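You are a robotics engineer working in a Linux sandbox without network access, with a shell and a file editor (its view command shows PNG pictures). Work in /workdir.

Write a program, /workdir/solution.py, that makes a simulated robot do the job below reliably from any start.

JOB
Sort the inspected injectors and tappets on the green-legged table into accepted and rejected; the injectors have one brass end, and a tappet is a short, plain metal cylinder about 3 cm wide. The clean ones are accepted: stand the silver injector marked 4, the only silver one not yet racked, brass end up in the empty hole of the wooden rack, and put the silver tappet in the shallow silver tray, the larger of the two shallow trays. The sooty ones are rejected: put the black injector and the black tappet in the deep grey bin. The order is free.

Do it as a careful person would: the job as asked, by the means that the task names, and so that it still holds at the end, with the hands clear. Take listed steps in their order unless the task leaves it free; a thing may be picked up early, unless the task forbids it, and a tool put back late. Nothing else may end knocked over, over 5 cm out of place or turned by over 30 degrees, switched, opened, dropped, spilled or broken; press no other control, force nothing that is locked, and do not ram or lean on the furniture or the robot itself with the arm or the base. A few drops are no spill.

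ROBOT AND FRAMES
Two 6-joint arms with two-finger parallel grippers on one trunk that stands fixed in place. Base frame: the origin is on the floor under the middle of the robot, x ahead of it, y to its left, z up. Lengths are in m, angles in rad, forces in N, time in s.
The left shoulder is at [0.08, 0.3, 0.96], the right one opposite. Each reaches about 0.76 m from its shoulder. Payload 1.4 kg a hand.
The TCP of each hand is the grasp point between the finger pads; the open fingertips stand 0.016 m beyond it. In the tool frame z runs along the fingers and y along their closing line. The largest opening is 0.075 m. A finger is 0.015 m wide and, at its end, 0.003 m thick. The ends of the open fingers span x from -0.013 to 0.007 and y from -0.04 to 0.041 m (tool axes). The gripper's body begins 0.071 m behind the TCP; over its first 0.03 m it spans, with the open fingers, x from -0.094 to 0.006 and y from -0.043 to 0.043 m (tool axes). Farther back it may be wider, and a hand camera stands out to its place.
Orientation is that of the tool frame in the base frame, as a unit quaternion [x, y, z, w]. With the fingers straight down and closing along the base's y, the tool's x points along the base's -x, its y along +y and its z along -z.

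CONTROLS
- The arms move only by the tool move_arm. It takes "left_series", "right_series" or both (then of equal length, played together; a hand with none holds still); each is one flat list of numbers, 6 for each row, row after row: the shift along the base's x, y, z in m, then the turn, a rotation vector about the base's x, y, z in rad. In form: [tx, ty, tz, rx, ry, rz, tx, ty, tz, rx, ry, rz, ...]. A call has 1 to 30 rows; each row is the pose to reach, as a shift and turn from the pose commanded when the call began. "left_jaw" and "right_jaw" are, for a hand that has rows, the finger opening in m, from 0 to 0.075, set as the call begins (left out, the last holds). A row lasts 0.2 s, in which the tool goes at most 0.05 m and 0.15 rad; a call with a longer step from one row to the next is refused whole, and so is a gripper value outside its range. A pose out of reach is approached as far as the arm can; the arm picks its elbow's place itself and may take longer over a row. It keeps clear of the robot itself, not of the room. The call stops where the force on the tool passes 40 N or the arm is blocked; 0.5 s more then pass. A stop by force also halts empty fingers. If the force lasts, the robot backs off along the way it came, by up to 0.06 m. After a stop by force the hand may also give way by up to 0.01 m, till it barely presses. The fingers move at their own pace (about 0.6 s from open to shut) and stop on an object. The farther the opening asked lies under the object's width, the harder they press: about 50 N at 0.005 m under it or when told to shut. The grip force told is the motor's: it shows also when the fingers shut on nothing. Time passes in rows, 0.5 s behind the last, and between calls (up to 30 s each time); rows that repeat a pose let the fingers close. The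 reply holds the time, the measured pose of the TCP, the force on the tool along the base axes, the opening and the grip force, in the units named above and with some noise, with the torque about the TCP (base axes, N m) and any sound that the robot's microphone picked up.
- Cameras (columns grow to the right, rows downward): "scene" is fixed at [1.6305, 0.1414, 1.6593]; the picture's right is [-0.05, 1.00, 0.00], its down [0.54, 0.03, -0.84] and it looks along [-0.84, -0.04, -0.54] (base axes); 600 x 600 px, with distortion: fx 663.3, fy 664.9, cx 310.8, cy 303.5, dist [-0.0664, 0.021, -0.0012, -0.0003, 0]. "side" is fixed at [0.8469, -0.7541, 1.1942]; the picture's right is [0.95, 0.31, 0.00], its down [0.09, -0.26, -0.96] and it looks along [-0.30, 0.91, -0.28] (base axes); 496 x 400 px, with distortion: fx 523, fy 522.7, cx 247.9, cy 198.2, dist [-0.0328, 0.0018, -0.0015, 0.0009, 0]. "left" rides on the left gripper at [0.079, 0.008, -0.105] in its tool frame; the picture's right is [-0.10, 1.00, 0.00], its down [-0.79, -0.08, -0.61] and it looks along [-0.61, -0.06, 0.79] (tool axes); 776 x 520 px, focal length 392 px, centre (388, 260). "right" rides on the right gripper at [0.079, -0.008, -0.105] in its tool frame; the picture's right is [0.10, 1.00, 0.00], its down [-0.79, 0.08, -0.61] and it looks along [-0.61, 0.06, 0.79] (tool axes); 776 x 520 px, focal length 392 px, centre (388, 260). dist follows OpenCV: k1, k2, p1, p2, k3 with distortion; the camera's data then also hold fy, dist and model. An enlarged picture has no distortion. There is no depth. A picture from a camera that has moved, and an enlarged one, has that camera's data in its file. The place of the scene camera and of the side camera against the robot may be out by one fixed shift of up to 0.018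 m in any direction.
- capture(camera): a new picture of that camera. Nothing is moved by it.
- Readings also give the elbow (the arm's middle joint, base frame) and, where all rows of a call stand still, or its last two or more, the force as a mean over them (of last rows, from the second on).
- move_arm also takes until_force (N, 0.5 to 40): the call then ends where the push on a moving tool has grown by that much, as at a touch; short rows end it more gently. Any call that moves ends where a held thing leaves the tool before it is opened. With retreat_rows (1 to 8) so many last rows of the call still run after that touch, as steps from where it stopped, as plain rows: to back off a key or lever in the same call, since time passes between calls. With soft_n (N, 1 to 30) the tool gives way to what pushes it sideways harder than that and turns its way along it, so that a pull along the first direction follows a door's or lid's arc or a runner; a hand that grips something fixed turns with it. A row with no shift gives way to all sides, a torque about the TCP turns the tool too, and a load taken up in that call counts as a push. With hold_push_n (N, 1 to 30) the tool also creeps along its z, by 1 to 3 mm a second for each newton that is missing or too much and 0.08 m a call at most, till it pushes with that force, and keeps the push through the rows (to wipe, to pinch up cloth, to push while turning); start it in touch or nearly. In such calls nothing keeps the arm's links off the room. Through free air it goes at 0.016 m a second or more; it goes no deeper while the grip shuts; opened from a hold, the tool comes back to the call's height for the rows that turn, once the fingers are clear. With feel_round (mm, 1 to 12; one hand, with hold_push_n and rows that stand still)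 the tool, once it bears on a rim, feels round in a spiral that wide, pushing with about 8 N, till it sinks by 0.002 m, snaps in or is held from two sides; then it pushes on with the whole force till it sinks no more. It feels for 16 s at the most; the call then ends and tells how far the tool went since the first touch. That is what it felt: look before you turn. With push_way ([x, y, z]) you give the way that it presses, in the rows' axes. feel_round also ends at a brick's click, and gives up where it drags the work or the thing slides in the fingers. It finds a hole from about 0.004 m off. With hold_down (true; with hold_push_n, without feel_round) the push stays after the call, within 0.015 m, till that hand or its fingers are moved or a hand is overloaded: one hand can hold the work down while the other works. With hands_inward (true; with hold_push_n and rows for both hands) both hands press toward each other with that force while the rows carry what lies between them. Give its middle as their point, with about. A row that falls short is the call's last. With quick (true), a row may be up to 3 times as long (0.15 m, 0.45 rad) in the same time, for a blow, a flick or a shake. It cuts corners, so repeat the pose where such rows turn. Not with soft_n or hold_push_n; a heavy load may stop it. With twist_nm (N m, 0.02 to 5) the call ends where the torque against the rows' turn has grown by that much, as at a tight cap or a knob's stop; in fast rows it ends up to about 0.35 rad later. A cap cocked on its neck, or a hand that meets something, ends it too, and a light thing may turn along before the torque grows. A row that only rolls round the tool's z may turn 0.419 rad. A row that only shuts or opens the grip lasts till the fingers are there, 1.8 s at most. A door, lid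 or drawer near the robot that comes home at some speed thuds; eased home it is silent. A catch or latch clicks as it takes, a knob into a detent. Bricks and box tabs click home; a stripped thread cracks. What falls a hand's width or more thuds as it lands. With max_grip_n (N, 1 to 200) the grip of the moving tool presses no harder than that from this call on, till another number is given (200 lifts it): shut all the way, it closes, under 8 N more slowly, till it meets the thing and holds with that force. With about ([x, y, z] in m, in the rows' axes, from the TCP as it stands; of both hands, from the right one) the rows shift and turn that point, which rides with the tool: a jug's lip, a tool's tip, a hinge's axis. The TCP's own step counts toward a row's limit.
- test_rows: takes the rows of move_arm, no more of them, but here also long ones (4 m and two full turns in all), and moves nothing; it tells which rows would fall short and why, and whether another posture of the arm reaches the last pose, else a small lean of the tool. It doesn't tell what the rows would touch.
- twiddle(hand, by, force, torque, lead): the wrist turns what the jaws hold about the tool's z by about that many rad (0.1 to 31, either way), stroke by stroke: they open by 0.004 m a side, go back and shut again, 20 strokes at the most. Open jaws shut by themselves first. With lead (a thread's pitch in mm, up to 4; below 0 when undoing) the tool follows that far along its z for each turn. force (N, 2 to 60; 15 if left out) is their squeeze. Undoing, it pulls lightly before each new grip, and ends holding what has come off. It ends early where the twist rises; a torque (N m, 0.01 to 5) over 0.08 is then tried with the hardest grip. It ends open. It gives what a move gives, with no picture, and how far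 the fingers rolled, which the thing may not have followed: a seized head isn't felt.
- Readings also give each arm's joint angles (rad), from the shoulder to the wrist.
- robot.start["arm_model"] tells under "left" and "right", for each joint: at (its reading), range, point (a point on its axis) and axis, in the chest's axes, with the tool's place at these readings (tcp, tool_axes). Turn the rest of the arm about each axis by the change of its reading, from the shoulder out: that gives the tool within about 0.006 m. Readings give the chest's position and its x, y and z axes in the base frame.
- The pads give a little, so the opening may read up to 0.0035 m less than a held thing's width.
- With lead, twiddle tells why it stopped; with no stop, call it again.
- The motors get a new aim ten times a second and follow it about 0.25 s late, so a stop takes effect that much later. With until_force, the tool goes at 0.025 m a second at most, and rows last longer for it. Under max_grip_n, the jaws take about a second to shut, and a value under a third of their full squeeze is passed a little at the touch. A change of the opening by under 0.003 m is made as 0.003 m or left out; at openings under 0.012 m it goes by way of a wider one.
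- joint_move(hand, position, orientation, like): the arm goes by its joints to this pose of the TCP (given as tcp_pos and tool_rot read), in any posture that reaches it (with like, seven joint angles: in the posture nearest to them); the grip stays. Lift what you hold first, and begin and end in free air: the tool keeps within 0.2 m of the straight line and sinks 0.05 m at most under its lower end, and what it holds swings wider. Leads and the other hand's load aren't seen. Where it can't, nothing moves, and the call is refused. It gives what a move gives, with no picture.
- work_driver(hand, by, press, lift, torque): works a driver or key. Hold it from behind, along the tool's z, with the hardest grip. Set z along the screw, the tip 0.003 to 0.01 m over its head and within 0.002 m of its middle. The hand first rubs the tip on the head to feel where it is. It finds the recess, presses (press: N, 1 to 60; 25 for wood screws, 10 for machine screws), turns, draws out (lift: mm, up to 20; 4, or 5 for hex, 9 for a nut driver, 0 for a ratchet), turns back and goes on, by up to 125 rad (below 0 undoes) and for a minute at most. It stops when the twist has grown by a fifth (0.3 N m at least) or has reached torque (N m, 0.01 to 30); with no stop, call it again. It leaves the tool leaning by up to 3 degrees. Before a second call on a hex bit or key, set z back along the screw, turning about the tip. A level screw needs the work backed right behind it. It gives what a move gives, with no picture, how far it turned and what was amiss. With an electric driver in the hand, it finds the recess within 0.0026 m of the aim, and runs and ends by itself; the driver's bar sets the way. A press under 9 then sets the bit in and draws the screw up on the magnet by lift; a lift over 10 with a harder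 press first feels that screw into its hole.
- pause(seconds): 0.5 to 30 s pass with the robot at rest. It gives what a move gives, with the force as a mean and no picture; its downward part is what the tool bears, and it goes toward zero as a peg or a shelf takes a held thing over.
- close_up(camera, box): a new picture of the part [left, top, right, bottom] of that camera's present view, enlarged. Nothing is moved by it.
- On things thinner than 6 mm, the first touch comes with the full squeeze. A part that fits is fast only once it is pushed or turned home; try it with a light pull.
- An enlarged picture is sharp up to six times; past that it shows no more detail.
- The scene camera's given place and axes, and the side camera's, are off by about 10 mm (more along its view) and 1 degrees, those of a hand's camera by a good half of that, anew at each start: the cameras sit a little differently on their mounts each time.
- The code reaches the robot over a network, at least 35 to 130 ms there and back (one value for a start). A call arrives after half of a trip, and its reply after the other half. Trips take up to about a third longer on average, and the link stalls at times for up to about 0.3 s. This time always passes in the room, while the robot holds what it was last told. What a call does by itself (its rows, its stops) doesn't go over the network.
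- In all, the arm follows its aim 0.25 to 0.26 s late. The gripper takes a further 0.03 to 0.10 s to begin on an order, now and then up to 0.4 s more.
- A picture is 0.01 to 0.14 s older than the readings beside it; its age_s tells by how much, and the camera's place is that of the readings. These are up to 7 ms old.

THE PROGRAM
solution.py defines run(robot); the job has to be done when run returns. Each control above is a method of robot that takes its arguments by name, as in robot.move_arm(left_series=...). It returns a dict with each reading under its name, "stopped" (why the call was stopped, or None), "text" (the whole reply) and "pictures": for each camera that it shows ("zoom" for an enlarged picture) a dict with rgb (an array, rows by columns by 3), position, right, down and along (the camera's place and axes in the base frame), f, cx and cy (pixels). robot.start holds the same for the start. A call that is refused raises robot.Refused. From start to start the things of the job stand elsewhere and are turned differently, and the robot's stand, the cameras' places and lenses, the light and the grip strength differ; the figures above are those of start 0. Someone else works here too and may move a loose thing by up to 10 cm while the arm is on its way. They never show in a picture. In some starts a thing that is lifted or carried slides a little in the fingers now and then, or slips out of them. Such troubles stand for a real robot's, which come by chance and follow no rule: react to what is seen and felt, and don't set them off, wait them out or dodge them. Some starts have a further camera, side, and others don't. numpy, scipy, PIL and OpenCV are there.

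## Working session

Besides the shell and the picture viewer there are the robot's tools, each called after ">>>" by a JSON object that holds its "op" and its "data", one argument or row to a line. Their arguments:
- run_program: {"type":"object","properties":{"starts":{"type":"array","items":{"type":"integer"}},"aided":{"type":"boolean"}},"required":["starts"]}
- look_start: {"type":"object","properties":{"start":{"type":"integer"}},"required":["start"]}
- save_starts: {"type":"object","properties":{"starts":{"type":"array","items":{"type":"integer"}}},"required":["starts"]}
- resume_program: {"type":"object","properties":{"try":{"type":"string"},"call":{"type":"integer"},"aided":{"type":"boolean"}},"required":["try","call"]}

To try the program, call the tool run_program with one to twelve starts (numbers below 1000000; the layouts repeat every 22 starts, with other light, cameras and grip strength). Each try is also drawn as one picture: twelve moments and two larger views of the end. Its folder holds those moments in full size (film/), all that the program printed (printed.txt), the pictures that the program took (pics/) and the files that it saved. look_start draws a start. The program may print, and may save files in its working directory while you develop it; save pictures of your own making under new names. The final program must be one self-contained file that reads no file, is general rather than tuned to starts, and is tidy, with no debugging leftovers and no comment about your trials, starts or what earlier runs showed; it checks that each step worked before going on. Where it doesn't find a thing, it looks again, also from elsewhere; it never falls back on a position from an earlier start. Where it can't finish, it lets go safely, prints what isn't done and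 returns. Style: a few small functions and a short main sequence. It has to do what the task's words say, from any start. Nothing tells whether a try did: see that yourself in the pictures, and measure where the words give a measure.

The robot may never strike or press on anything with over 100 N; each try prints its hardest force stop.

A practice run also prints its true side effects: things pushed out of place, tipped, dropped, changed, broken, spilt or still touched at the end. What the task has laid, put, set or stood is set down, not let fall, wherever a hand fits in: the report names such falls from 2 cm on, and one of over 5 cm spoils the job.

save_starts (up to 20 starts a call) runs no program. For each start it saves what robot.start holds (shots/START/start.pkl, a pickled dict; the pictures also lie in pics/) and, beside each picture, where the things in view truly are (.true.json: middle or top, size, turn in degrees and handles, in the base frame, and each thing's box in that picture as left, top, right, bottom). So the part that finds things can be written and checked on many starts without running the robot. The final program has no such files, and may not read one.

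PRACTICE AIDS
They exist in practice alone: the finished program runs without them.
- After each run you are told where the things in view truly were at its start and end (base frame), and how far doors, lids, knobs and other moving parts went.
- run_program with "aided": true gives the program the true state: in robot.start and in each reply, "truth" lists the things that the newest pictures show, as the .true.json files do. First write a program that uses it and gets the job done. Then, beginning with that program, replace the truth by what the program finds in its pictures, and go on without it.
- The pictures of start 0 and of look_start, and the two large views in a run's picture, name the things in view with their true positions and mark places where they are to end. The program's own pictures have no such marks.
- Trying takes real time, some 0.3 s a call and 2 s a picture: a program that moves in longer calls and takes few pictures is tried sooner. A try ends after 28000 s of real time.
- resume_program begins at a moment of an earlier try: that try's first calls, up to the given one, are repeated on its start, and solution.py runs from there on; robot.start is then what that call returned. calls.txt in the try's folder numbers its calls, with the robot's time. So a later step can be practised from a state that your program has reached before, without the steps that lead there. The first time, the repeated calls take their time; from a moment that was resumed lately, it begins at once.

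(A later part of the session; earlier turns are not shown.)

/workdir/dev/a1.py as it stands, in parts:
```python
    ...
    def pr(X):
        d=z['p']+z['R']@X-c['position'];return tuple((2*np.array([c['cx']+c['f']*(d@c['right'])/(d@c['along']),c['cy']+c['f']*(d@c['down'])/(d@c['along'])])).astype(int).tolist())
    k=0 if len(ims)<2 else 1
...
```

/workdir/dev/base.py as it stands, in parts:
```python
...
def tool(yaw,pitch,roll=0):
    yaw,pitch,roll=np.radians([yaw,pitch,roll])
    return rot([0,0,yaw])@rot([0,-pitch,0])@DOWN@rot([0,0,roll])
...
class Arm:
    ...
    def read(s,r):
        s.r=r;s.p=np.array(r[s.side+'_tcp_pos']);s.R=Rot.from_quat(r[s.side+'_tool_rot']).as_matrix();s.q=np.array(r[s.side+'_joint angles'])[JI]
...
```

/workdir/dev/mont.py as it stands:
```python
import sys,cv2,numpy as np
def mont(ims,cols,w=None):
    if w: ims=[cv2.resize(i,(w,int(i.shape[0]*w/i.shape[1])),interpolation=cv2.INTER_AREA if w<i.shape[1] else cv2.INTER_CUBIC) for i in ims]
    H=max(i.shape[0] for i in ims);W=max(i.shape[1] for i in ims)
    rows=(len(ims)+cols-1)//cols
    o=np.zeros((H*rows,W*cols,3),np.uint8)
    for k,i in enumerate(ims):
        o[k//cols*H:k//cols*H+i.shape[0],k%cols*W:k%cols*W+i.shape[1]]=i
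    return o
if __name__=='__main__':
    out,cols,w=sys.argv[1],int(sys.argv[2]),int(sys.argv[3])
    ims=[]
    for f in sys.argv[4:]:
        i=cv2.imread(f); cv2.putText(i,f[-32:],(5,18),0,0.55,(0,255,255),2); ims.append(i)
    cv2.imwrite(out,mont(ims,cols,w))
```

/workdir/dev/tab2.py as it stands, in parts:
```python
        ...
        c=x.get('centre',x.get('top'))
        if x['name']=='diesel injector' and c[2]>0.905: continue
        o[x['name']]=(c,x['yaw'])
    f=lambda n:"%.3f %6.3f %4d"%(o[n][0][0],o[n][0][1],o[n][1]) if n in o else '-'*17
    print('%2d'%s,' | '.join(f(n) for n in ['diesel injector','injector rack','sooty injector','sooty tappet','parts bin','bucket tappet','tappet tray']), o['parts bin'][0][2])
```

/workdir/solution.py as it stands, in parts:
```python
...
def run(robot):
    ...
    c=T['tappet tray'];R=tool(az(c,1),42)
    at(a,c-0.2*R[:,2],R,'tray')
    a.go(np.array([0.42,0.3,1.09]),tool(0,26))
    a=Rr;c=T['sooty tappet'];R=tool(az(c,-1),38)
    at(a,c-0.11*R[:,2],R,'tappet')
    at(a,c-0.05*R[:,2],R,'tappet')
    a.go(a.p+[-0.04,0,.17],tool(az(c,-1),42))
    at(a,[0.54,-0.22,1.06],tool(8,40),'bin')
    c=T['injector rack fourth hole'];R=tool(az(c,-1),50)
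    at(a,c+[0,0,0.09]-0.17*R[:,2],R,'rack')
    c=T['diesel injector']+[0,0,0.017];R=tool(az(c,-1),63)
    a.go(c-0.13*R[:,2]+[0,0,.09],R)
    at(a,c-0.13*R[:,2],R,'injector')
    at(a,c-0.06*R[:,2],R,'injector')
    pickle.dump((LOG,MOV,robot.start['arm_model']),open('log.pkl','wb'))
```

View /workdir/out/m0.png

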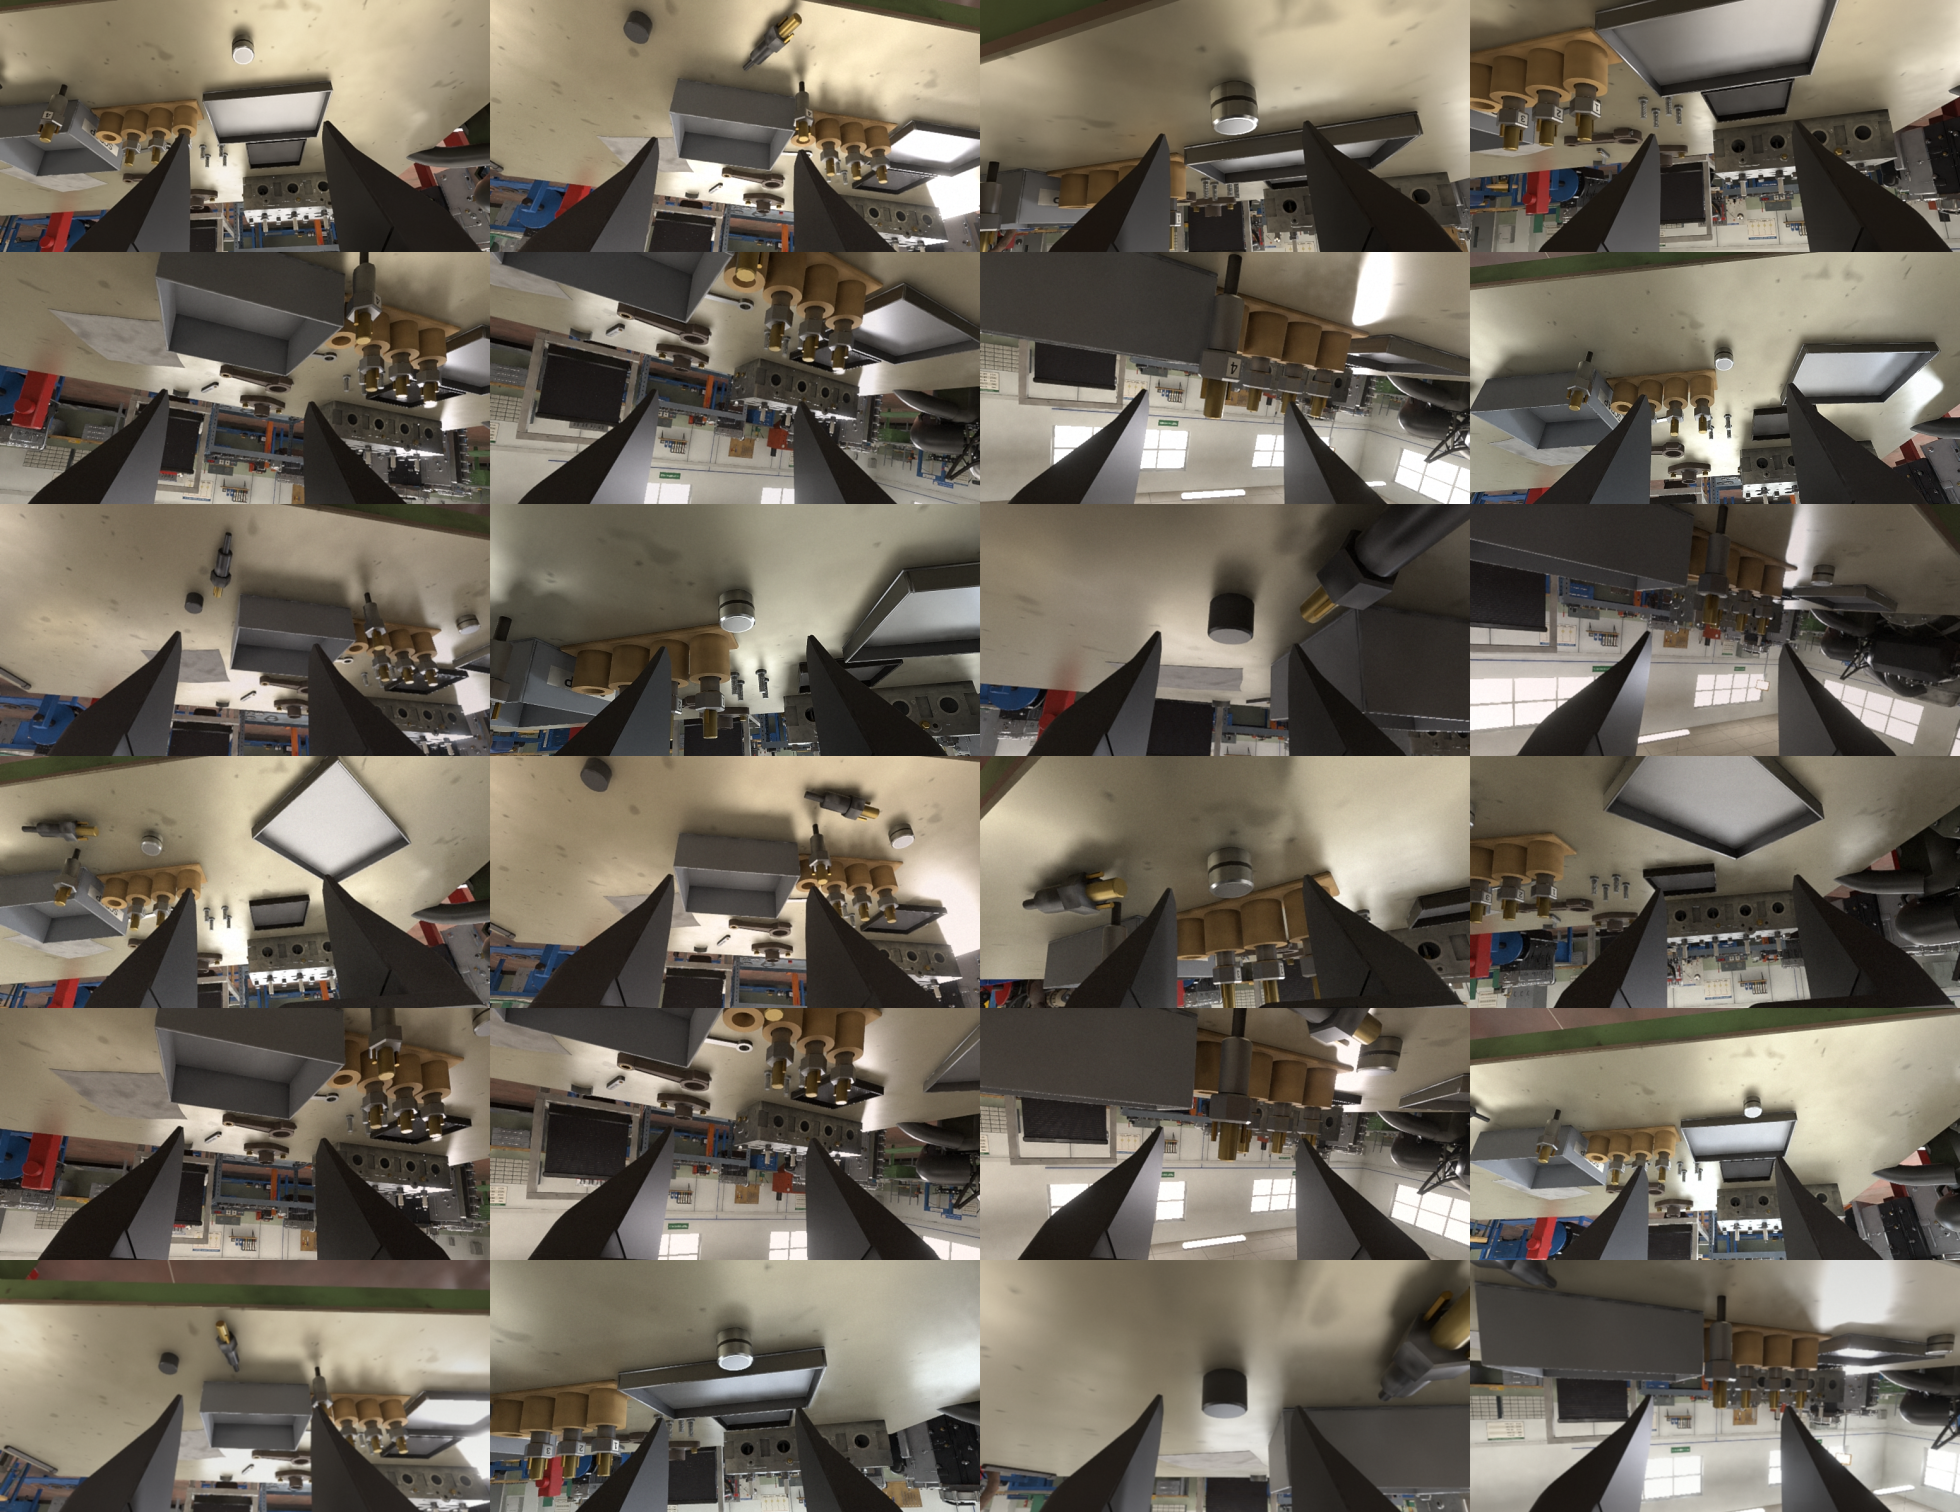

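```bash
cd /workdir; mkdir -p src; cat > src/a_shapes.py <<'E'
import cv2
import numpy as np
from scipy.spatial.transform import Rotation

TABLE_Z = 0.85
UP = np.array([0.0, 0.0, 1.0])


# ---------------------------------------------------------------- geometry

def turn(vector):
    return Rotation.from_rotvec(vector).as_matrix()


def turn_vector(matrix):
    return Rotation.from_matrix(matrix).as_rotvec()


def unit(v):
    return v / (np.linalg.norm(v, axis=-1, keepdims=True) + 1e-12)


def pose(position=(0, 0, 0), rotation=np.eye(3)):
    """4 x 4 pose, or a stack of them."""
    position, rotation = np.asarray(position, float), np.asarray(rotation)
    out = np.zeros(np.broadcast_shapes(position.shape[:-1], rotation.shape[:-2]) + (4, 4))
    out[..., :3, :3], out[..., :3, 3], out[..., 3, 3] = rotation, position, 1
    return out


def apply(frame, points):
    return points @ np.swapaxes(frame[..., :3, :3], -1, -2) + frame[..., None, :3, 3]


def nudged(frame, step):
    """The frame shifted by step[:3] and turned about its own origin by step[3:]."""
    return pose(frame[:3, 3] + step[:3], turn(step[3:]) @ frame[:3, :3])


def step_between(a, b):
    return np.r_[b[:3, 3] - a[:3, 3], turn_vector(b[:3, :3] @ a[:3, :3].T)]


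# ---------------------------------------------------------------- shapes

class Solid:
    """A convex body between two rings of corners (mm), with its faces and edges."""

    def __init__(self, ring0, ring1, colour, drawn=True):
        a, b = np.array(ring0) / 1000, np.array(ring1) / 1000
        a2, b2, n = np.roll(a, -1, 0), np.roll(b, -1, 0), len(a)
        self.corners, self.colour = np.r_[a, b], colour
        self.centre = self.corners.mean(0)
        on_face = np.r_[a, a[:1], b[:1]]
        normals = unit(np.r_[np.cross(a2 - a, b - a), [np.cross(r[1] - r[0], r[2] - r[0]) for r in (a, b)]])
        self.normals = normals * np.sign(((on_face - self.centre) * normals).sum(1))[:, None]
        self.offsets = (self.normals * on_face).sum(1)
        k = np.arange(n)
        self.edges = np.stack([np.r_[a, b, a], np.r_[a2, b2, b]], 1)
        self.faces = np.stack([np.r_[k, k, k], np.r_[[n] * n, [n + 1] * n, (k - 1) % n]], 1)
        self.sharp = self.normals[self.faces].prod(1).sum(1) < 0.7
        self.drawn = drawn

    def seen_edges(self, eye):
        front = (self.normals @ eye > self.offsets)[self.faces].sum(1)
        return self.edges[self.drawn & ((front == 1) | (front == 2) & self.sharp)]

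    def hides(self, eye, points):
        a = self.normals @ eye - self.offsets + 4e-4
        b = points @ self.normals.T - self.offsets + 4e-4
        t = a / (a - b + 1e-12)
        enter = np.where(a > 0, np.where(b < 0, t, 2), 0).max(1)
        return enter < np.where((a <= 0) & (b > 0), t, 1).min(1)


def rod(radius, z0, z1, colour, x=0, sides=20, drawn=True):
    a = np.arange(sides) * 2 * np.pi / sides
    rings = [np.c_[x + radius * np.cos(a), radius * np.sin(a), np.full(sides, z)] for z in (z0, z1)]
    return Solid(*rings, colour, drawn)


def oblong(xs, ys, z):
    return [(xs[i], ys[j], z) for i, j in ((0, 0), (1, 0), (1, 1), (0, 1))]


def box(xs, ys, zs, colour):
    return Solid(oblong(xs, ys, zs[0]), oblong(xs, ys, zs[1]), colour)


def open_box(x, y, height, wall, floor, colour):
    return [box((-x, x), (-y, y), (0, floor), colour),
            box((-x, wall - x), (-y, y), (0, height), colour), box((x - wall, x), (-y, y), (0, height), colour),
            box((-x, x), (-y, wall - y), (0, height), colour), box((-x, x), (y - wall, y), (0, height), colour)]


def injector(colour, x=0, z=0):
    return [rod(4.25, z, z + 25, "dark", x), rod(10.25, z + 25, z + 60, colour, x),
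            rod(14.8, z + 60, z + 78, colour, x), rod(7, z + 78, z + 105, "brass", x)]


def rack():
    solids = [box((-100, 100), (-30, 30), (0, 6), "wood"), rod(12.5, 49, 50.5, "wood", 72)]
    solids += [rod(21, 6, 50, "wood", x) for x in (-72, -24, 24, 72)]
    return solids + [s for x in (-72, -24, 24) for s in injector("steel", x, 6)]


def fingers(opening):
    h = opening * 500
    return [Solid(oblong((-8, 2), (s * h, s * (h + 3)), 16), oblong((-62, 8), (s * h, s * (h + 22)), -58), "dark")
            for s in (-1, 1)]


SHAPES = {
    "rack": rack(),
    "bin": open_box(80, 100, 70, 3, 6, "grey"),
    "tray": open_box(110, 75, 22, 2, 2, "steel"),
    "silver injector": injector("steel"),
    "black injector": injector("dark"),
    "silver tappet": [rod(15.5, 0, 24.5, "steel")],
    "black tappet": [rod(15.5, 0, 24.5, "dark")],
}
E
cat > src/b_vision.py <<'E'


# ---------------------------------------------------------------- pictures

class View:
    """A picture with its pinhole camera; frame is the best guess of the camera's pose."""

    def __init__(self, picture):
        axes = np.array([picture["right"], picture["down"], picture["along"]]).T
        self.told = pose(picture["position"], Rotation.from_matrix(axes).as_matrix())
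        self.frame = self.told.copy()
        self.f, self.middle = picture["f"], np.array([picture["cx"], picture["cy"]]) - 0.5
        self.rgb = cv2.GaussianBlur(picture["rgb"].astype(np.float32), (0, 0), 0.8)
        r, g, b = np.moveaxis(np.log(self.rgb + 20), 2, 0)
        self.tones = np.dstack([(r + g + b) / 3, 2 * (r - b), 2 * (r - g)])
        self.size = np.array(r.shape[::-1])
        self.fingers = []

    def project(self, points):
        local = (points - self.frame[:3, 3]) @ self.frame[:3, :3]
        return local[..., :2] / np.maximum(local[..., 2:], 0.01) * self.f + self.middle

    def inside(self, pixels, margin=3):
        return ((pixels > margin) & (pixels < self.size - 1 - margin)).all(-1)


def sample(image, pixels):
    return cv2.remap(image, pixels.astype(np.float32), None, cv2.INTER_LINEAR, borderMode=cv2.BORDER_REPLICATE)


def unhidden(view, points, bodies):
    """Which points lie in the picture with none of the (solids, pose) bodies before them."""
    seen = view.inside(view.project(points))
    for solids, frame in bodies:
        back = np.linalg.inv(frame)
        eye, local = apply(back, view.frame[None, :3, 3])[0], apply(back, points)
        for solid in solids:
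            seen[seen] = ~solid.hides(eye, local[seen])
    return seen


def edge_points(view, solids, frame, spacing=4.0):
    """Points along the edges that face the camera, and the edges' normals in the picture."""
    eye = apply(np.linalg.inv(frame), view.frame[None, :3, 3])[0]
    edges = apply(frame, np.concatenate([s.seen_edges(eye) for s in solids]))
    ends = view.project(edges)
    along = ends[:, 1] - ends[:, 0]
    total = np.r_[0, np.cumsum(np.minimum(np.linalg.norm(along, axis=1), 600) + 1e-6)]
    where = np.interp(np.arange(spacing / 2, total[-1], spacing), total, np.arange(len(total)))
    k = where.astype(int)
    points = edges[k, 0] + (where - k)[:, None] * (edges[k, 1] - edges[k, 0])
    return points, unit(along[k])[:, ::-1] * [1, -1]


def find_edges(view, pixels, normals, reach):
    """For each pixel: how far along its normal the nearest clear edge lies, and its weight."""
    steps = np.arange(-reach - 1, reach + 1.01, 0.5)
    lines = pixels[:, None] + steps[:, None] * normals[:, None]
    side = 1.2 * normals[:, None, ::-1] * [1, -1]
    tones = sum(sample(view.tones, lines + k * side) for k in (-1, 0, 1)) / 3
    slope = np.linalg.norm(tones[:, 2:] - tones[:, :-2], axis=2)
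    left, mid, right, steps = slope[:, :-2], slope[:, 1:-1], slope[:, 2:], steps[2:-2]
    clear = np.where((mid > left) & (mid >= right), mid / (mid + 0.06), 0)
    pick = np.arange(len(pixels)), (clear * np.exp(-(steps / reach) ** 2)).argmax(1)
    fine = 0.25 * (right - left)[pick] / np.maximum((2 * mid - left - right)[pick], 1e-6)
    return steps[pick[1]] + np.clip(fine, -0.25, 0.25), clear[pick] ** 2


def fit(view, bodies, slack, camera_slack, reaches=(10, 6, 4, 3, 2)):
    """Move the camera and the bodies, each within its slack (6 spreads), onto the picture's edges."""
    frames = [view.frame] + [frame for _, frame in bodies]
    starts, spread = list(frames), np.concatenate([camera_slack, *slack]) + 1e-7
    for reach in reaches:
        now = [(solids, frame) for (solids, _), frame in zip(bodies, frames[1:])]
        found = [edge_points(view, *body) for body in now]
        owner = np.repeat(np.arange(len(now)), [len(p) for p, _ in found])
        points, normals = (np.concatenate(x) for x in zip(*found))
        seen = unhidden(view, points, now + view.fingers)
        points, normals, owner = points[seen], normals[seen], owner[seen]
        if len(points) < 8:
            return frames[1:], np.zeros(len(bodies)), np.zeros(len(bodies))
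        pixels = view.project(points)
        miss, weight = find_edges(view, pixels, normals, reach)
        pull = np.stack([((view.project(points + 1e-5 * e) - pixels) * normals).sum(1) for e in np.eye(3)], 1) / 1e-5
        jac = np.hstack([np.c_[pull, np.cross(points - frame[:3, 3], pull)]
                         * ((owner == k - 1)[:, None] if k else -1) for k, frame in enumerate(frames)]) * spread
        gone = np.concatenate([step_between(a, b) for a, b in zip(starts, frames)]) / spread
        step = np.zeros(len(spread))
        for width in (reach, reach / 2, reach / 3, reach / 4):
            w = weight / (1 + ((miss - jac @ step) / width) ** 2) ** 2 / (1 + reach / 2)
            step = np.linalg.solve((jac.T * w) @ jac + np.eye(len(step)), (jac.T * w) @ miss - gone)
        frames = [nudged(frame, s) for frame, s in zip(frames, (step * spread).reshape(-1, 6))]
        view.frame = frames[0]
    count = np.bincount(owner, minlength=len(bodies))
    match = np.bincount(owner, (abs(miss - jac @ step) < 1.3) * np.sqrt(weight), len(bodies))
    return frames[1:], match / np.maximum(count, 1), count
E
cat > dev/lib.py <<'E'
import sys,pickle,glob,json,time,os
sys.path.insert(0,'/workdir/dev')
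from mont import mont
for _f in sorted(glob.glob('/workdir/src/[a-y]_*.py')): exec(compile(open(_f).read(),_f,'exec'))
np.set_printoptions(linewidth=200,suppress=True,precision=1)
NAMES={'diesel injector':'silver injector','sooty injector':'black injector','bucket tappet':'silver tappet','sooty tappet':'black tappet','parts bin':'bin','tappet tray':'tray','injector rack':'rack'}
def truth_poses(*lists):
    o={}
    for L in lists:
      for t in L or []:
        if t['name']=='injector rack fourth hole' and 'rack' not in o: o['rack']=pose([t['top'][0],t['top'][1]+.072,.85],turn([0,0,-np.pi/2]))
        if t['name'] not in NAMES or (t['name']=='diesel injector' and t['centre'][2]>0.905): continue
        n=NAMES[t['name']];c=np.array(t['centre']);y=np.radians(t['yaw'])
        if n=='black injector':
            R=turn([0,0,y])@turn([0,np.radians(90-5),0]); o[n]=pose(np.r_[c[:2],.8628]-R[:,2]*.0525,R)
        else: o[n]=pose([c[0],c[1],.85],turn([0,0,y]))
    return o
def draw(view,bodies,scale=1,col=(0,0,255),im=None):
    if im is None: im=cv2.resize(np.ascontiguousarray((255*(view.rgb[:,:,::-1]/255)**.7).astype(np.uint8)),None,fx=scale,fy=scale,interpolation=cv2.INTER_CUBIC)
    for b in bodies:
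        p,_=edge_points(view,*b,spacing=4/scale); p=p[unhidden(view,p,bodies+view.fingers)]
        for u in (view.project(p)+.5)*scale-.5: cv2.circle(im,(int(round(u[0])),int(round(u[1]))),0 if scale>1 else 1,col,-1)
    return im
E
cat > dev/t1.py <<'E'
from lib import *
ims=[]
for s in (1,3,6,11,17,19):
    LOG=pickle.load(open(f'runs/006_start{s}/log.pkl','rb'))[0]
    last={}
    T=truth_poses(LOG[0]['truth'])
    for k,l in enumerate(LOG):
        T.update(truth_poses(l['now']))
        v=View(l['pic']); tool=pose(l['p'],l['R'])
        B=[(SHAPES[n],T[n]) for n in T]
        best=None
        t0=time.time()
        if l['side'] in last: cands=[tool@last[l['side']]@np.linalg.inv(tool)@v.told]
        else: cands=[nudged(v.told,np.r_[0,0,0,np.radians([a,b,c])]) for a in(-2.5,2.5) for b in (-2.5,0,2.5,5) for c in(-2.5,2.5)]
        for c in cands:
            v.frame=c; v.fingers=[(fingers(l['w']),c@np.linalg.inv(v.told)@tool)]
            _,m,n=fit(v,B,[np.zeros(6)]*len(B),np.r_[[.01]*3,[.05]*3],(14,10,8,6,4,3,2,2))
            sc=(m*n).sum()/n.sum()
            if best is None or sc>best[0]: best=(sc,v.frame,m)
        v.frame=best[1]; true=v.frame@np.linalg.inv(v.told)@tool
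        v.fingers=[(fingers(l['w']),true)]
        last[l['side']]=np.linalg.inv(tool)@true
        d=step_between(tool,true)
        print(s,l['side'][0],'%-8s'%l['tag'],'%.2f'%best[0],'world',d[:3]*1000,np.degrees(d[3:]),'tool',l['R'].T@d[:3]*1000,np.degrees(l['R'].T@d[3:]),np.degrees(l['q']).round(),'%.1fs'%(time.time()-t0))
        if s==1 and k in(0,1,7,10): ims.append(draw(v,B+v.fingers,2)[:640,250:1250])
cv2.imwrite('out/m0.png',mont(ims,2))
E
python3 dev/t1.py
```

```text
1 l survey   0.51 world [ 4.2  3.5 11.5] [-0.7  1.  -0.6] tool [-8.9  3.5 -8.4] [0.9 1.  0.2] [15. 15. 62. 77. 97. 14.] 2.9s
1 r survey   0.58 world [ 3.8  3.2 -5.6] [-2.9 -0.1  2.1] tool [-0.9  3.2  6.8] [ 1.6 -0.1 -3.1] [15. 15. 62. 77. 97. 14.] 3.1s
1 l tappet   0.53 world [-9.5 -9.1 11.5] [0.7 0.4 1.5] tool [ -1.1 -10.8 -13.7] [-1.4  0.5 -0.8] [ 11.  13. 103.  26.  90.   0.] 0.2s
1 l tappet   0.58 world [-0.3 -7.4  3.4] [-0.1 -0.3  0.1] tool [-3.1 -7.3 -2. ] [-0.1 -0.3 -0.1] [12. 24. 99. 19. 90.  0.] 0.2s
1 l tray     0.57 world [ 2.9 -8.9  4. ] [-0.1 -0.4 -0.3] tool [-5.6 -8.5 -0.4] [ 0.2 -0.4  0.2] [ 6. 30. 67. 41. 90. -0.] 0.2s
1 r tappet   0.55 world [ 4.4  4.7 -6.6] [-3.   0.5  1.6] tool [1.  5.1 7.6] [ 1.4  0.2 -3.1] [ -5.   8. 108.  25.  91.   0.] 0.2s
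1 r tappet   0.54 world [ 4.1  5.8 -5.5] [-3.1  0.9  1.5] tool [0.5 6.1 6.6] [ 1.5  0.7 -3.1] [ -5.  19. 106.  17.  90.  -0.] 0.1s
1 r bin      0.55 world [ 5.3  4.9 -3.1] [-3.6  0.4  1.2] tool [-2.5  4.1  6.2] [ 1.9  0.9 -3.1] [10. 23. 65. 52. 91.  1.] 0.2s
1 r rack     0.54 world [ 5.1  5.1 -3.8] [-3.5 -0.8  0.9] tool [-1.3  3.1  7.5] [ 1.6  0.5 -3.3] [20. 27. 66. 37. 90. -0.] 0.2s
1 r injector 0.59 world [ 6.   6.3 -1.8] [-3.4 -0.5  0.1] tool [-2.   3.9  7.7] [ 1.4  0.7 -3. ] [ 20.   3. 124. -10.  90.  -0.] 0.2s
1 r injector 0.58 world [ 6.7  8.9 -3.1] [-3.5 -0.8  0.5] tool [-1.5  6.1  9.8] [ 1.2  0.4 -3.3] [ 20.  19. 111. -14.  90.   0.] 0.2s
3 l survey   0.61 world [ 3.9 -0.7 -1.5] [-2.7 -0.6  4.3] tool [-2.8 -0.7  3.1] [ 0.5 -0.6 -5. ] [15. 15. 62. 77. 97. 14.] 3.1s
3 r survey   0.54 world [6.6 0.1 0.5] [-0.6 -1.3  0.3] tool [-6.1  0.1  2.6] [ 0.4 -1.3 -0.6] [15. 15. 61. 77. 97. 14.] 3.1s
3 l tappet   0.66 world [ 2.2 -0.6 -0.3] [-3.3 -0.8  3.8] tool [-1.6 -0.5  1.6] [ 0.2 -1.  -5. ] [  3.  14. 101.  27.  90.   0.] 0.2s
3 l tappet   0.67 world [ 2.6  1.1 -0.2] [-3.3 -0.7  3.9] tool [-1.9  1.3  1.7] [ 0.2 -0.9 -5. ] [ 3. 25. 98. 19. 90. -0.] 0.2s
3 l tray     0.58 world [5.1 2.  0.4] [-3.9 -0.7  2.9] tool [-4.   2.2  3.1] [ 0.9 -0.8 -4.7] [ 2. 29. 69. 40. 90.  0.] 0.2s
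3 r tappet   0.51 world [ 5.1 -0.7  1.7] [-0.7 -0.9  0.3] tool [-5.1 -0.2  1.8] [ 0.4 -1.  -0.6] [ -5.   5. 114.  25.  90.   0.] 0.1s
3 r tappet   0.55 world [ 4.2 -0.9  4.6] [-0.9  0.   0.2] tool [-6.2 -0.5 -0.9] [ 0.6 -0.1 -0.7] [ -5.  15. 112.  15.  90.  -0.] 0.1s
3 r bin      0.53 world [6.4 1.5 3.7] [-0.9 -1.1 -0.1] tool [-7.4  0.6  1.4] [ 0.9 -0.9 -0.6] [10. 23. 64. 53. 91.  1.] 0.2s
3 r rack     0.52 world [6.9 2.3 3.5] [-0.7 -1.6  0.2] tool [-7.3 -0.7  3.2] [ 0.7 -1.2 -1.1] [24. 32. 58. 40. 90. -0.] 0.2s
3 r injector 0.62 world [5.5 4.3 6.7] [-0.4 -1.4 -0. ] tool [-9.1  1.1  3.2] [ 0.5 -1.  -0.9] [ 29.  -6. 132. -10.  90.  -0.] 0.2s
3 r injector 0.58 world [4.6 5.1 6.5] [-0.5 -1.3  0. ] tool [-8.7  2.2  2.8] [ 0.5 -0.9 -1. ] [ 29.  11. 122. -17.  90.   0.] 0.2s
6 l survey   0.40 world [-6.1 -3.4 -9.3] [-0.1  4.9  2.4] tool [ 9.6 -3.4  5.6] [-1.   4.9 -2.2] [15. 15. 62. 77. 97. 13.] 3.4s
6 r survey   0.39 world [ 4.6 14.6 -0.1] [-1.8 -0.1  0.8] tool [-4.1 14.6  2.2] [ 1.3 -0.1 -1.5] [15. 15. 62. 77. 96. 14.] 2.8s
6 l tappet   0.59 world [  7.3  -1.5 -17.1] [-0.3  4.2  0.1] tool [ 4.7 -0.6 18. ] [ 0.7  4.2 -0.6] [ 8. 27. 84. 31. 91.  0.] 0.2s
6 l tappet   0.54 world [  7.9  -2.5 -17.1] [-0.5  4.7  0.5] tool [ 4.1 -1.4 18.5] [ 0.6  4.6 -1.2] [ 8. 38. 78. 26. 90. -0.] 0.2s
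6 l tray     0.63 world [  8.   -9.2 -17. ] [-1.8  3.7  0.8] tool [  7.3 -10.7  16.4] [ 0.1  4.  -1.2] [-13.  29.  67.  41.  90.   0.] 0.1s
6 r tappet   0.42 world [ 4.4  7.6 -2. ] [-0.6 -0.9  1.5] tool [-2.5  7.5  4.4] [-0.5 -0.9 -1.5] [ 2. 34. 72. 35. 90.  0.] 0.1s
6 r tappet   0.40 world [-0.6  2.9  0.9] [-0.5 -0.   1. ] tool [-0.1  2.9 -1. ] [-0.2 -0.  -1.1] [ 2. 46. 64. 32. 90. -0.] 0.2s
6 r bin      0.54 world [-0.4 -0.5  1.6] [-0.8  0.1  3.2] tool [-0.7 -0.4 -1.6] [-1.4  0.2 -3. ] [10. 23. 64. 53. 91.  1.] 0.2s
6 r rack     0.52 world [ 1.3 -3.3  0.6] [-1.6 -0.5  2.9] tool [-0.2 -3.5 -0.7] [-1.2  0.3 -3.1] [28. 39. 47. 44. 90. -0.] 0.2s
6 r injector 0.59 world [ 0.7 -1.8 -0.2] [-2.5 -1.   2.8] tool [ 0.3 -1.9 -0.1] [-1.3  0.4 -3.6] [ 30.  12. 113.  -8.  90.   0.] 0.2s
6 r injector 0.54 world [-1.6 -3.4  0.8] [-2.6 -0.5  2.8] tool [ 0.7 -2.1 -3.1] [-1.3  0.8 -3.5] [ 30.  28.  99. -10.  90.  -0.] 0.2s
11 l survey   0.57 world [-6.  -3.1  2.8] [ 2.  -0.3 -2.3] tool [ 4.1 -3.1 -5.2] [-0.7 -0.3  3. ] [15. 15. 62. 77. 97. 14.] 3.7s
11 r survey   0.47 world [-8.5 -5.1 -6.1] [-0.8  2.3 -0.5] tool [10.3 -5.1  1.6] [1.  2.3 0.1] [15. 15. 62. 77. 96. 13.] 3.0s
11 l tappet   0.57 world [-5.3 -4.  -1.4] [ 2.3 -0.2 -2.2] tool [ 4.2 -5.  -1.5] [-0.5  0.3  3.2] [12. 20. 94. 28. 90.  0.] 0.3s
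11 l tappet   0.57 world [-6.9 -5.  -0.7] [ 2.5 -0.1 -1.8] tool [ 4.9 -6.3 -3.1] [-0.7  0.4  2.9] [12. 30. 90. 21. 90.  0.] 0.2s
11 l tray     0.53 world [-6.6 -8.5 -0. ] [ 2.5  0.1 -1.5] tool [ 5.7 -7.6 -5.1] [-0.8 -0.2  2.8] [-7. 25. 74. 39. 90. -0.] 0.2s
11 r tappet   0.58 world [-10.1   5.3  -6.1] [-0.8  3.8 -1.1] tool [12.   4.7 -1.6] [1.5 3.7 0.2] [ -3.   3. 114.  25.  90.   0.] 0.1s
11 r tappet   0.61 world [-9.1  5.3 -8.5] [-0.6  3.5 -1.2] tool [12.7  4.7  0.9] [1.4 3.4 0.5] [ -3.  14. 112.  16.  90.   0.] 0.1s
11 r bin      0.59 world [-6.6 -1.7 -8.1] [-1.3  3.4 -0.8] tool [10.4 -0.7  1.8] [1.1 3.6 0. ] [10. 23. 65. 52. 91.  1.] 0.2s
11 r rack     0.59 world [ -3.7  -5.5 -10.7] [-2.3  2.4 -1. ] tool [12.  -3.1  2.4] [ 1.4  3.2 -0. ] [28. 40. 46. 45. 90.  0.] 0.2s
11 r injector 0.68 world [ -1.2  -6.  -15.7] [-2.4  2.3 -0.8] tool [16.  -4.1  3.1] [ 1.   3.3 -0.2] [ 36.  -2. 129. -10.  90.  -0.] 0.2s
11 r injector 0.66 world [ -1.7  -6.3 -15.4] [-2.6  2.4 -0.9] tool [16.  -4.1  2.4] [ 1.1  3.5 -0.2] [ 36.  14. 118. -16.  90.   0.] 0.2s
17 l survey   0.54 world [-3.7 -5.7  7.1] [ 0.7  1.1 -1.1] tool [ 0.1 -5.7 -8. ] [-0.1  1.1  1.2] [15. 16. 61. 77. 97. 14.] 3.6s
17 r survey   0.56 world [ 5.3 -1.4  6. ] [ 0.5 -0.7 -0.6] tool [-7.4 -1.4 -3. ] [-0.2 -0.7  0.7] [15. 15. 62. 77. 97. 14.] 2.7s
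17 l tappet   0.48 world [-4.  -2.7  3.3] [ 1.3  0.5 -1.1] tool [-0.2 -4.1 -4.1] [-0.1  1.   1.5] [25. 31. 78. 33. 90. -0.] 0.2s
17 l tappet   0.53 world [-2.4 -2.6  2.1] [ 1.3  0.8 -1.3] tool [-0.5 -3.4 -2.3] [0.1 1.2 1.5] [25. 42. 71. 29. 90.  0.] 0.2s
17 l tray     0.44 world [-13.4  -1.3   6.4] [ 0.4  0.4 -1. ] tool [  5.5  -0.4 -13.8] [0.3 0.4 1. ] [-4.  6. 98. 34. 90.  0.] 0.1s
17 r tappet   0.53 world [ 1.1 -1.  11.7] [ 0.4 -0.1 -0.7] tool [-8.3 -0.8 -8.3] [ 0.1 -0.   0.8] [-10.   8. 110.  25.  90.   0.] 0.1s
17 r tappet   0.53 world [-2.2 -3.4  9.6] [ 0.4 -0.5 -1.3] tool [-4.6 -3.8 -8.6] [ 0.4 -0.4  1.3] [-11.  19. 105.  17.  90.  -0.] 0.1s
17 r bin      0.56 world [ 3.8 -2.1  6.7] [ 0.5 -1.  -0.4] tool [-7.  -2.6 -2.9] [-0.  -1.1  0.6] [10. 23. 65. 52. 91.  1.] 0.2s
17 r rack     0.58 world [ 3.9 -1.   7.2] [ 0.4 -0.7 -0.5] tool [-7.6 -2.3 -2.1] [ 0.3 -0.8  0.5] [20. 27. 66. 37. 90.  0.] 0.1s
17 r injector 0.61 world [ 1.4 -1.   7.8] [ 0.5 -0.6 -0. ] tool [-7.4 -1.5 -2.7] [-0.1 -0.7  0.2] [ 22.   3. 123. -10.  90.   0.] 0.2s
17 r injector 0.57 world [ 2.1 -1.4  7.3] [ 0.3 -0.5 -0.1] tool [-7.2 -2.  -2. ] [ 0.1 -0.6  0.2] [ 22.  20. 111. -14.  90.   0.] 0.2s
19 l survey   0.38 world [-7.3  2.   0.7] [-0.1 -2.3 -1.5] tool [ 6.2  2.  -3.9] [ 0.8 -2.3  1.3] [15. 15. 62. 77. 96. 13.] 3.0s
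19 r survey   0.41 world [  7.6 -19.8 -13.7] [ 1.5  2.3 -2.8] tool [ -0.8 -19.8  15.7] [-0.1  2.3  3.2] [15. 15. 62. 77. 96. 14.] 3.0s
19 l tappet   0.60 world [-6.1  2.9 -4.5] [-0.6 -1.8 -0.9] tool [ 7.8  2.5 -0.4] [ 0.9 -1.8  0.4] [ 4. 34. 73. 34. 90.  0.] 0.2s
19 l tappet   0.63 world [-5.5  4.6 -4.7] [-0.7 -1.8 -0.9] tool [7.5 4.2 0.1] [ 1.  -1.9  0.4] [ 4. 45. 65. 31. 90. -0.] 0.2s
19 l tray     0.54 world [-5.2  5.9 -3.3] [-0.5 -1.5 -0.7] tool [ 6.5  5.4 -1.3] [ 0.7 -1.6  0.3] [ 6. 47. 40. 52. 90.  0.] 0.2s
19 r tappet   0.35 world [ -2.5 -26.7  -8.6] [ 3.3  3.1 -2.8] tool [  5.5 -26.7   6.9] [-0.7  3.4  4.1] [-5. 27. 85. 31. 90.  0.] 0.1s
19 r tappet   0.38 world [ -0.4 -29.2  -9.7] [ 3.3  3.8 -3.5] tool [  4.4 -29.2   8.9] [-0.1  4.1  4.6] [-5. 37. 79. 26. 90. -0.] 0.1s
19 r bin      0.33 world [  2.8 -31.   -9.1] [ 3.2  4.9 -3.1] tool [  7.  -31.1   5.9] [-1.   4.4  4.9] [10. 23. 65. 52. 91.  1.] 0.2s
19 r rack     0.30 world [  8.3 -23.4 -14.3] [ 2.6  5.  -2.2] tool [ 10.8 -24.8   9.3] [-0.9  3.9  4.5] [19. 42. 41. 46. 90.  0.] 0.2s
19 r injector 0.41 world [ -0.8 -21.1 -12.7] [ 2.9  5.3 -1.9] tool [ 14.9 -19.6  -1.1] [-0.4  4.1  4.9] [ 19.  12. 114.  -8.  90.  -0.] 0.2s
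19 r injector 0.46 world [  1.9 -13.5 -15.5] [ 2.9  5.2 -1.7] tool [ 15.1 -13.3   4.6] [-0.5  4.   4.7] [ 19.  27. 101. -11.  90.   0.] 0.2s
```

View /workdir/out/m0.png

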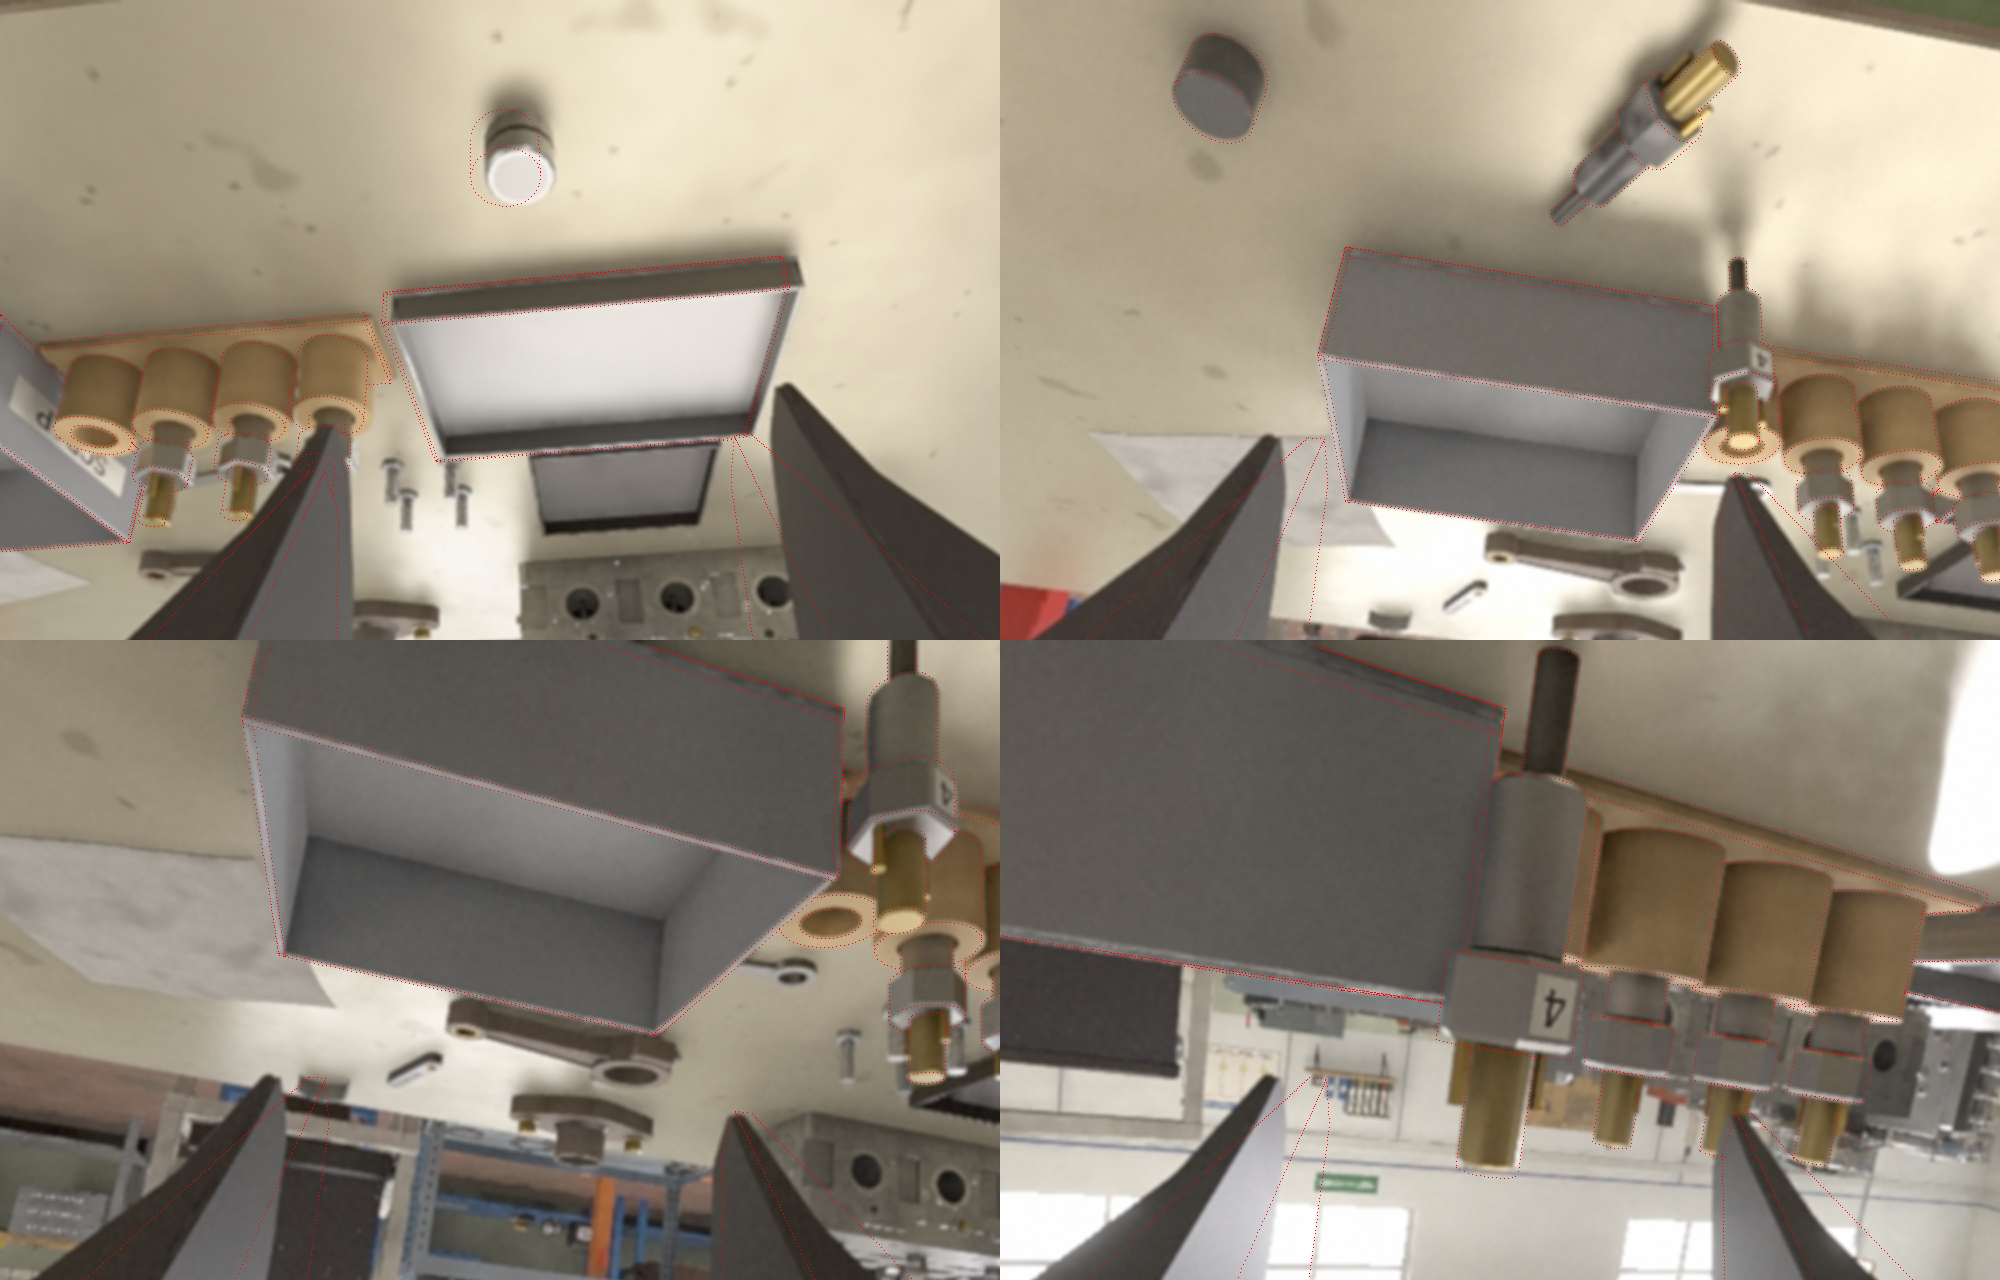

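```bash
cd /workdir
cat > dev/v2.py <<'E'
from lib import *
ims=[]
for s,side in ((0,'left'),(5,'right'),(8,'right'),(9,'left')):
    d=pickle.load(open(f'shots/{s}/start.pkl','rb'))
    im=d['pictures'][side]['rgb'][170:400,180:620,::-1]
    im=(255*(im/255.)**.55).astype(np.uint8)
    ims.append(cv2.resize(im,None,fx=2.2,fy=2.2,interpolation=cv2.INTER_CUBIC))
    tool=pose(d[side+'_tcp_pos'],Rotation.from_quat(d[side+'_tool_rot']).as_matrix())
    v=View(d['pictures'][side]); print((np.linalg.inv(tool)@v.told*1000))
cv2.imwrite('out/m0.png',mont(ims,2))
E
python3 dev/v2.py
```

```text
[[ -99.7 -786.5 -609.4   79.6]
 [ 995.   -78.9  -60.9    7.6]
 [  -0.2 -612.5  790.5 -104.6]
 [   0.     0.     0.  1000. ]]
[[  94.2 -786.5 -610.4   79.3]
 [ 995.6   76.2   55.4   -8.3]
 [   2.9 -612.9  790.1 -103.7]
 [   0.     0.     0.  1000. ]]
[[  98.1 -786.9 -609.3   79.5]
 [ 995.2   78.7   58.7   -8.5]
 [   1.8 -612.1  790.8 -104.2]
 [   0.     0.     0.  1000. ]]
[[ -96.9 -786.4 -610.1   79.3]
 [ 995.3  -77.4  -58.4    7.5]
 [  -1.3 -612.9  790.2 -104.4]
 [   0.     0.     0.  1000. ]]
```

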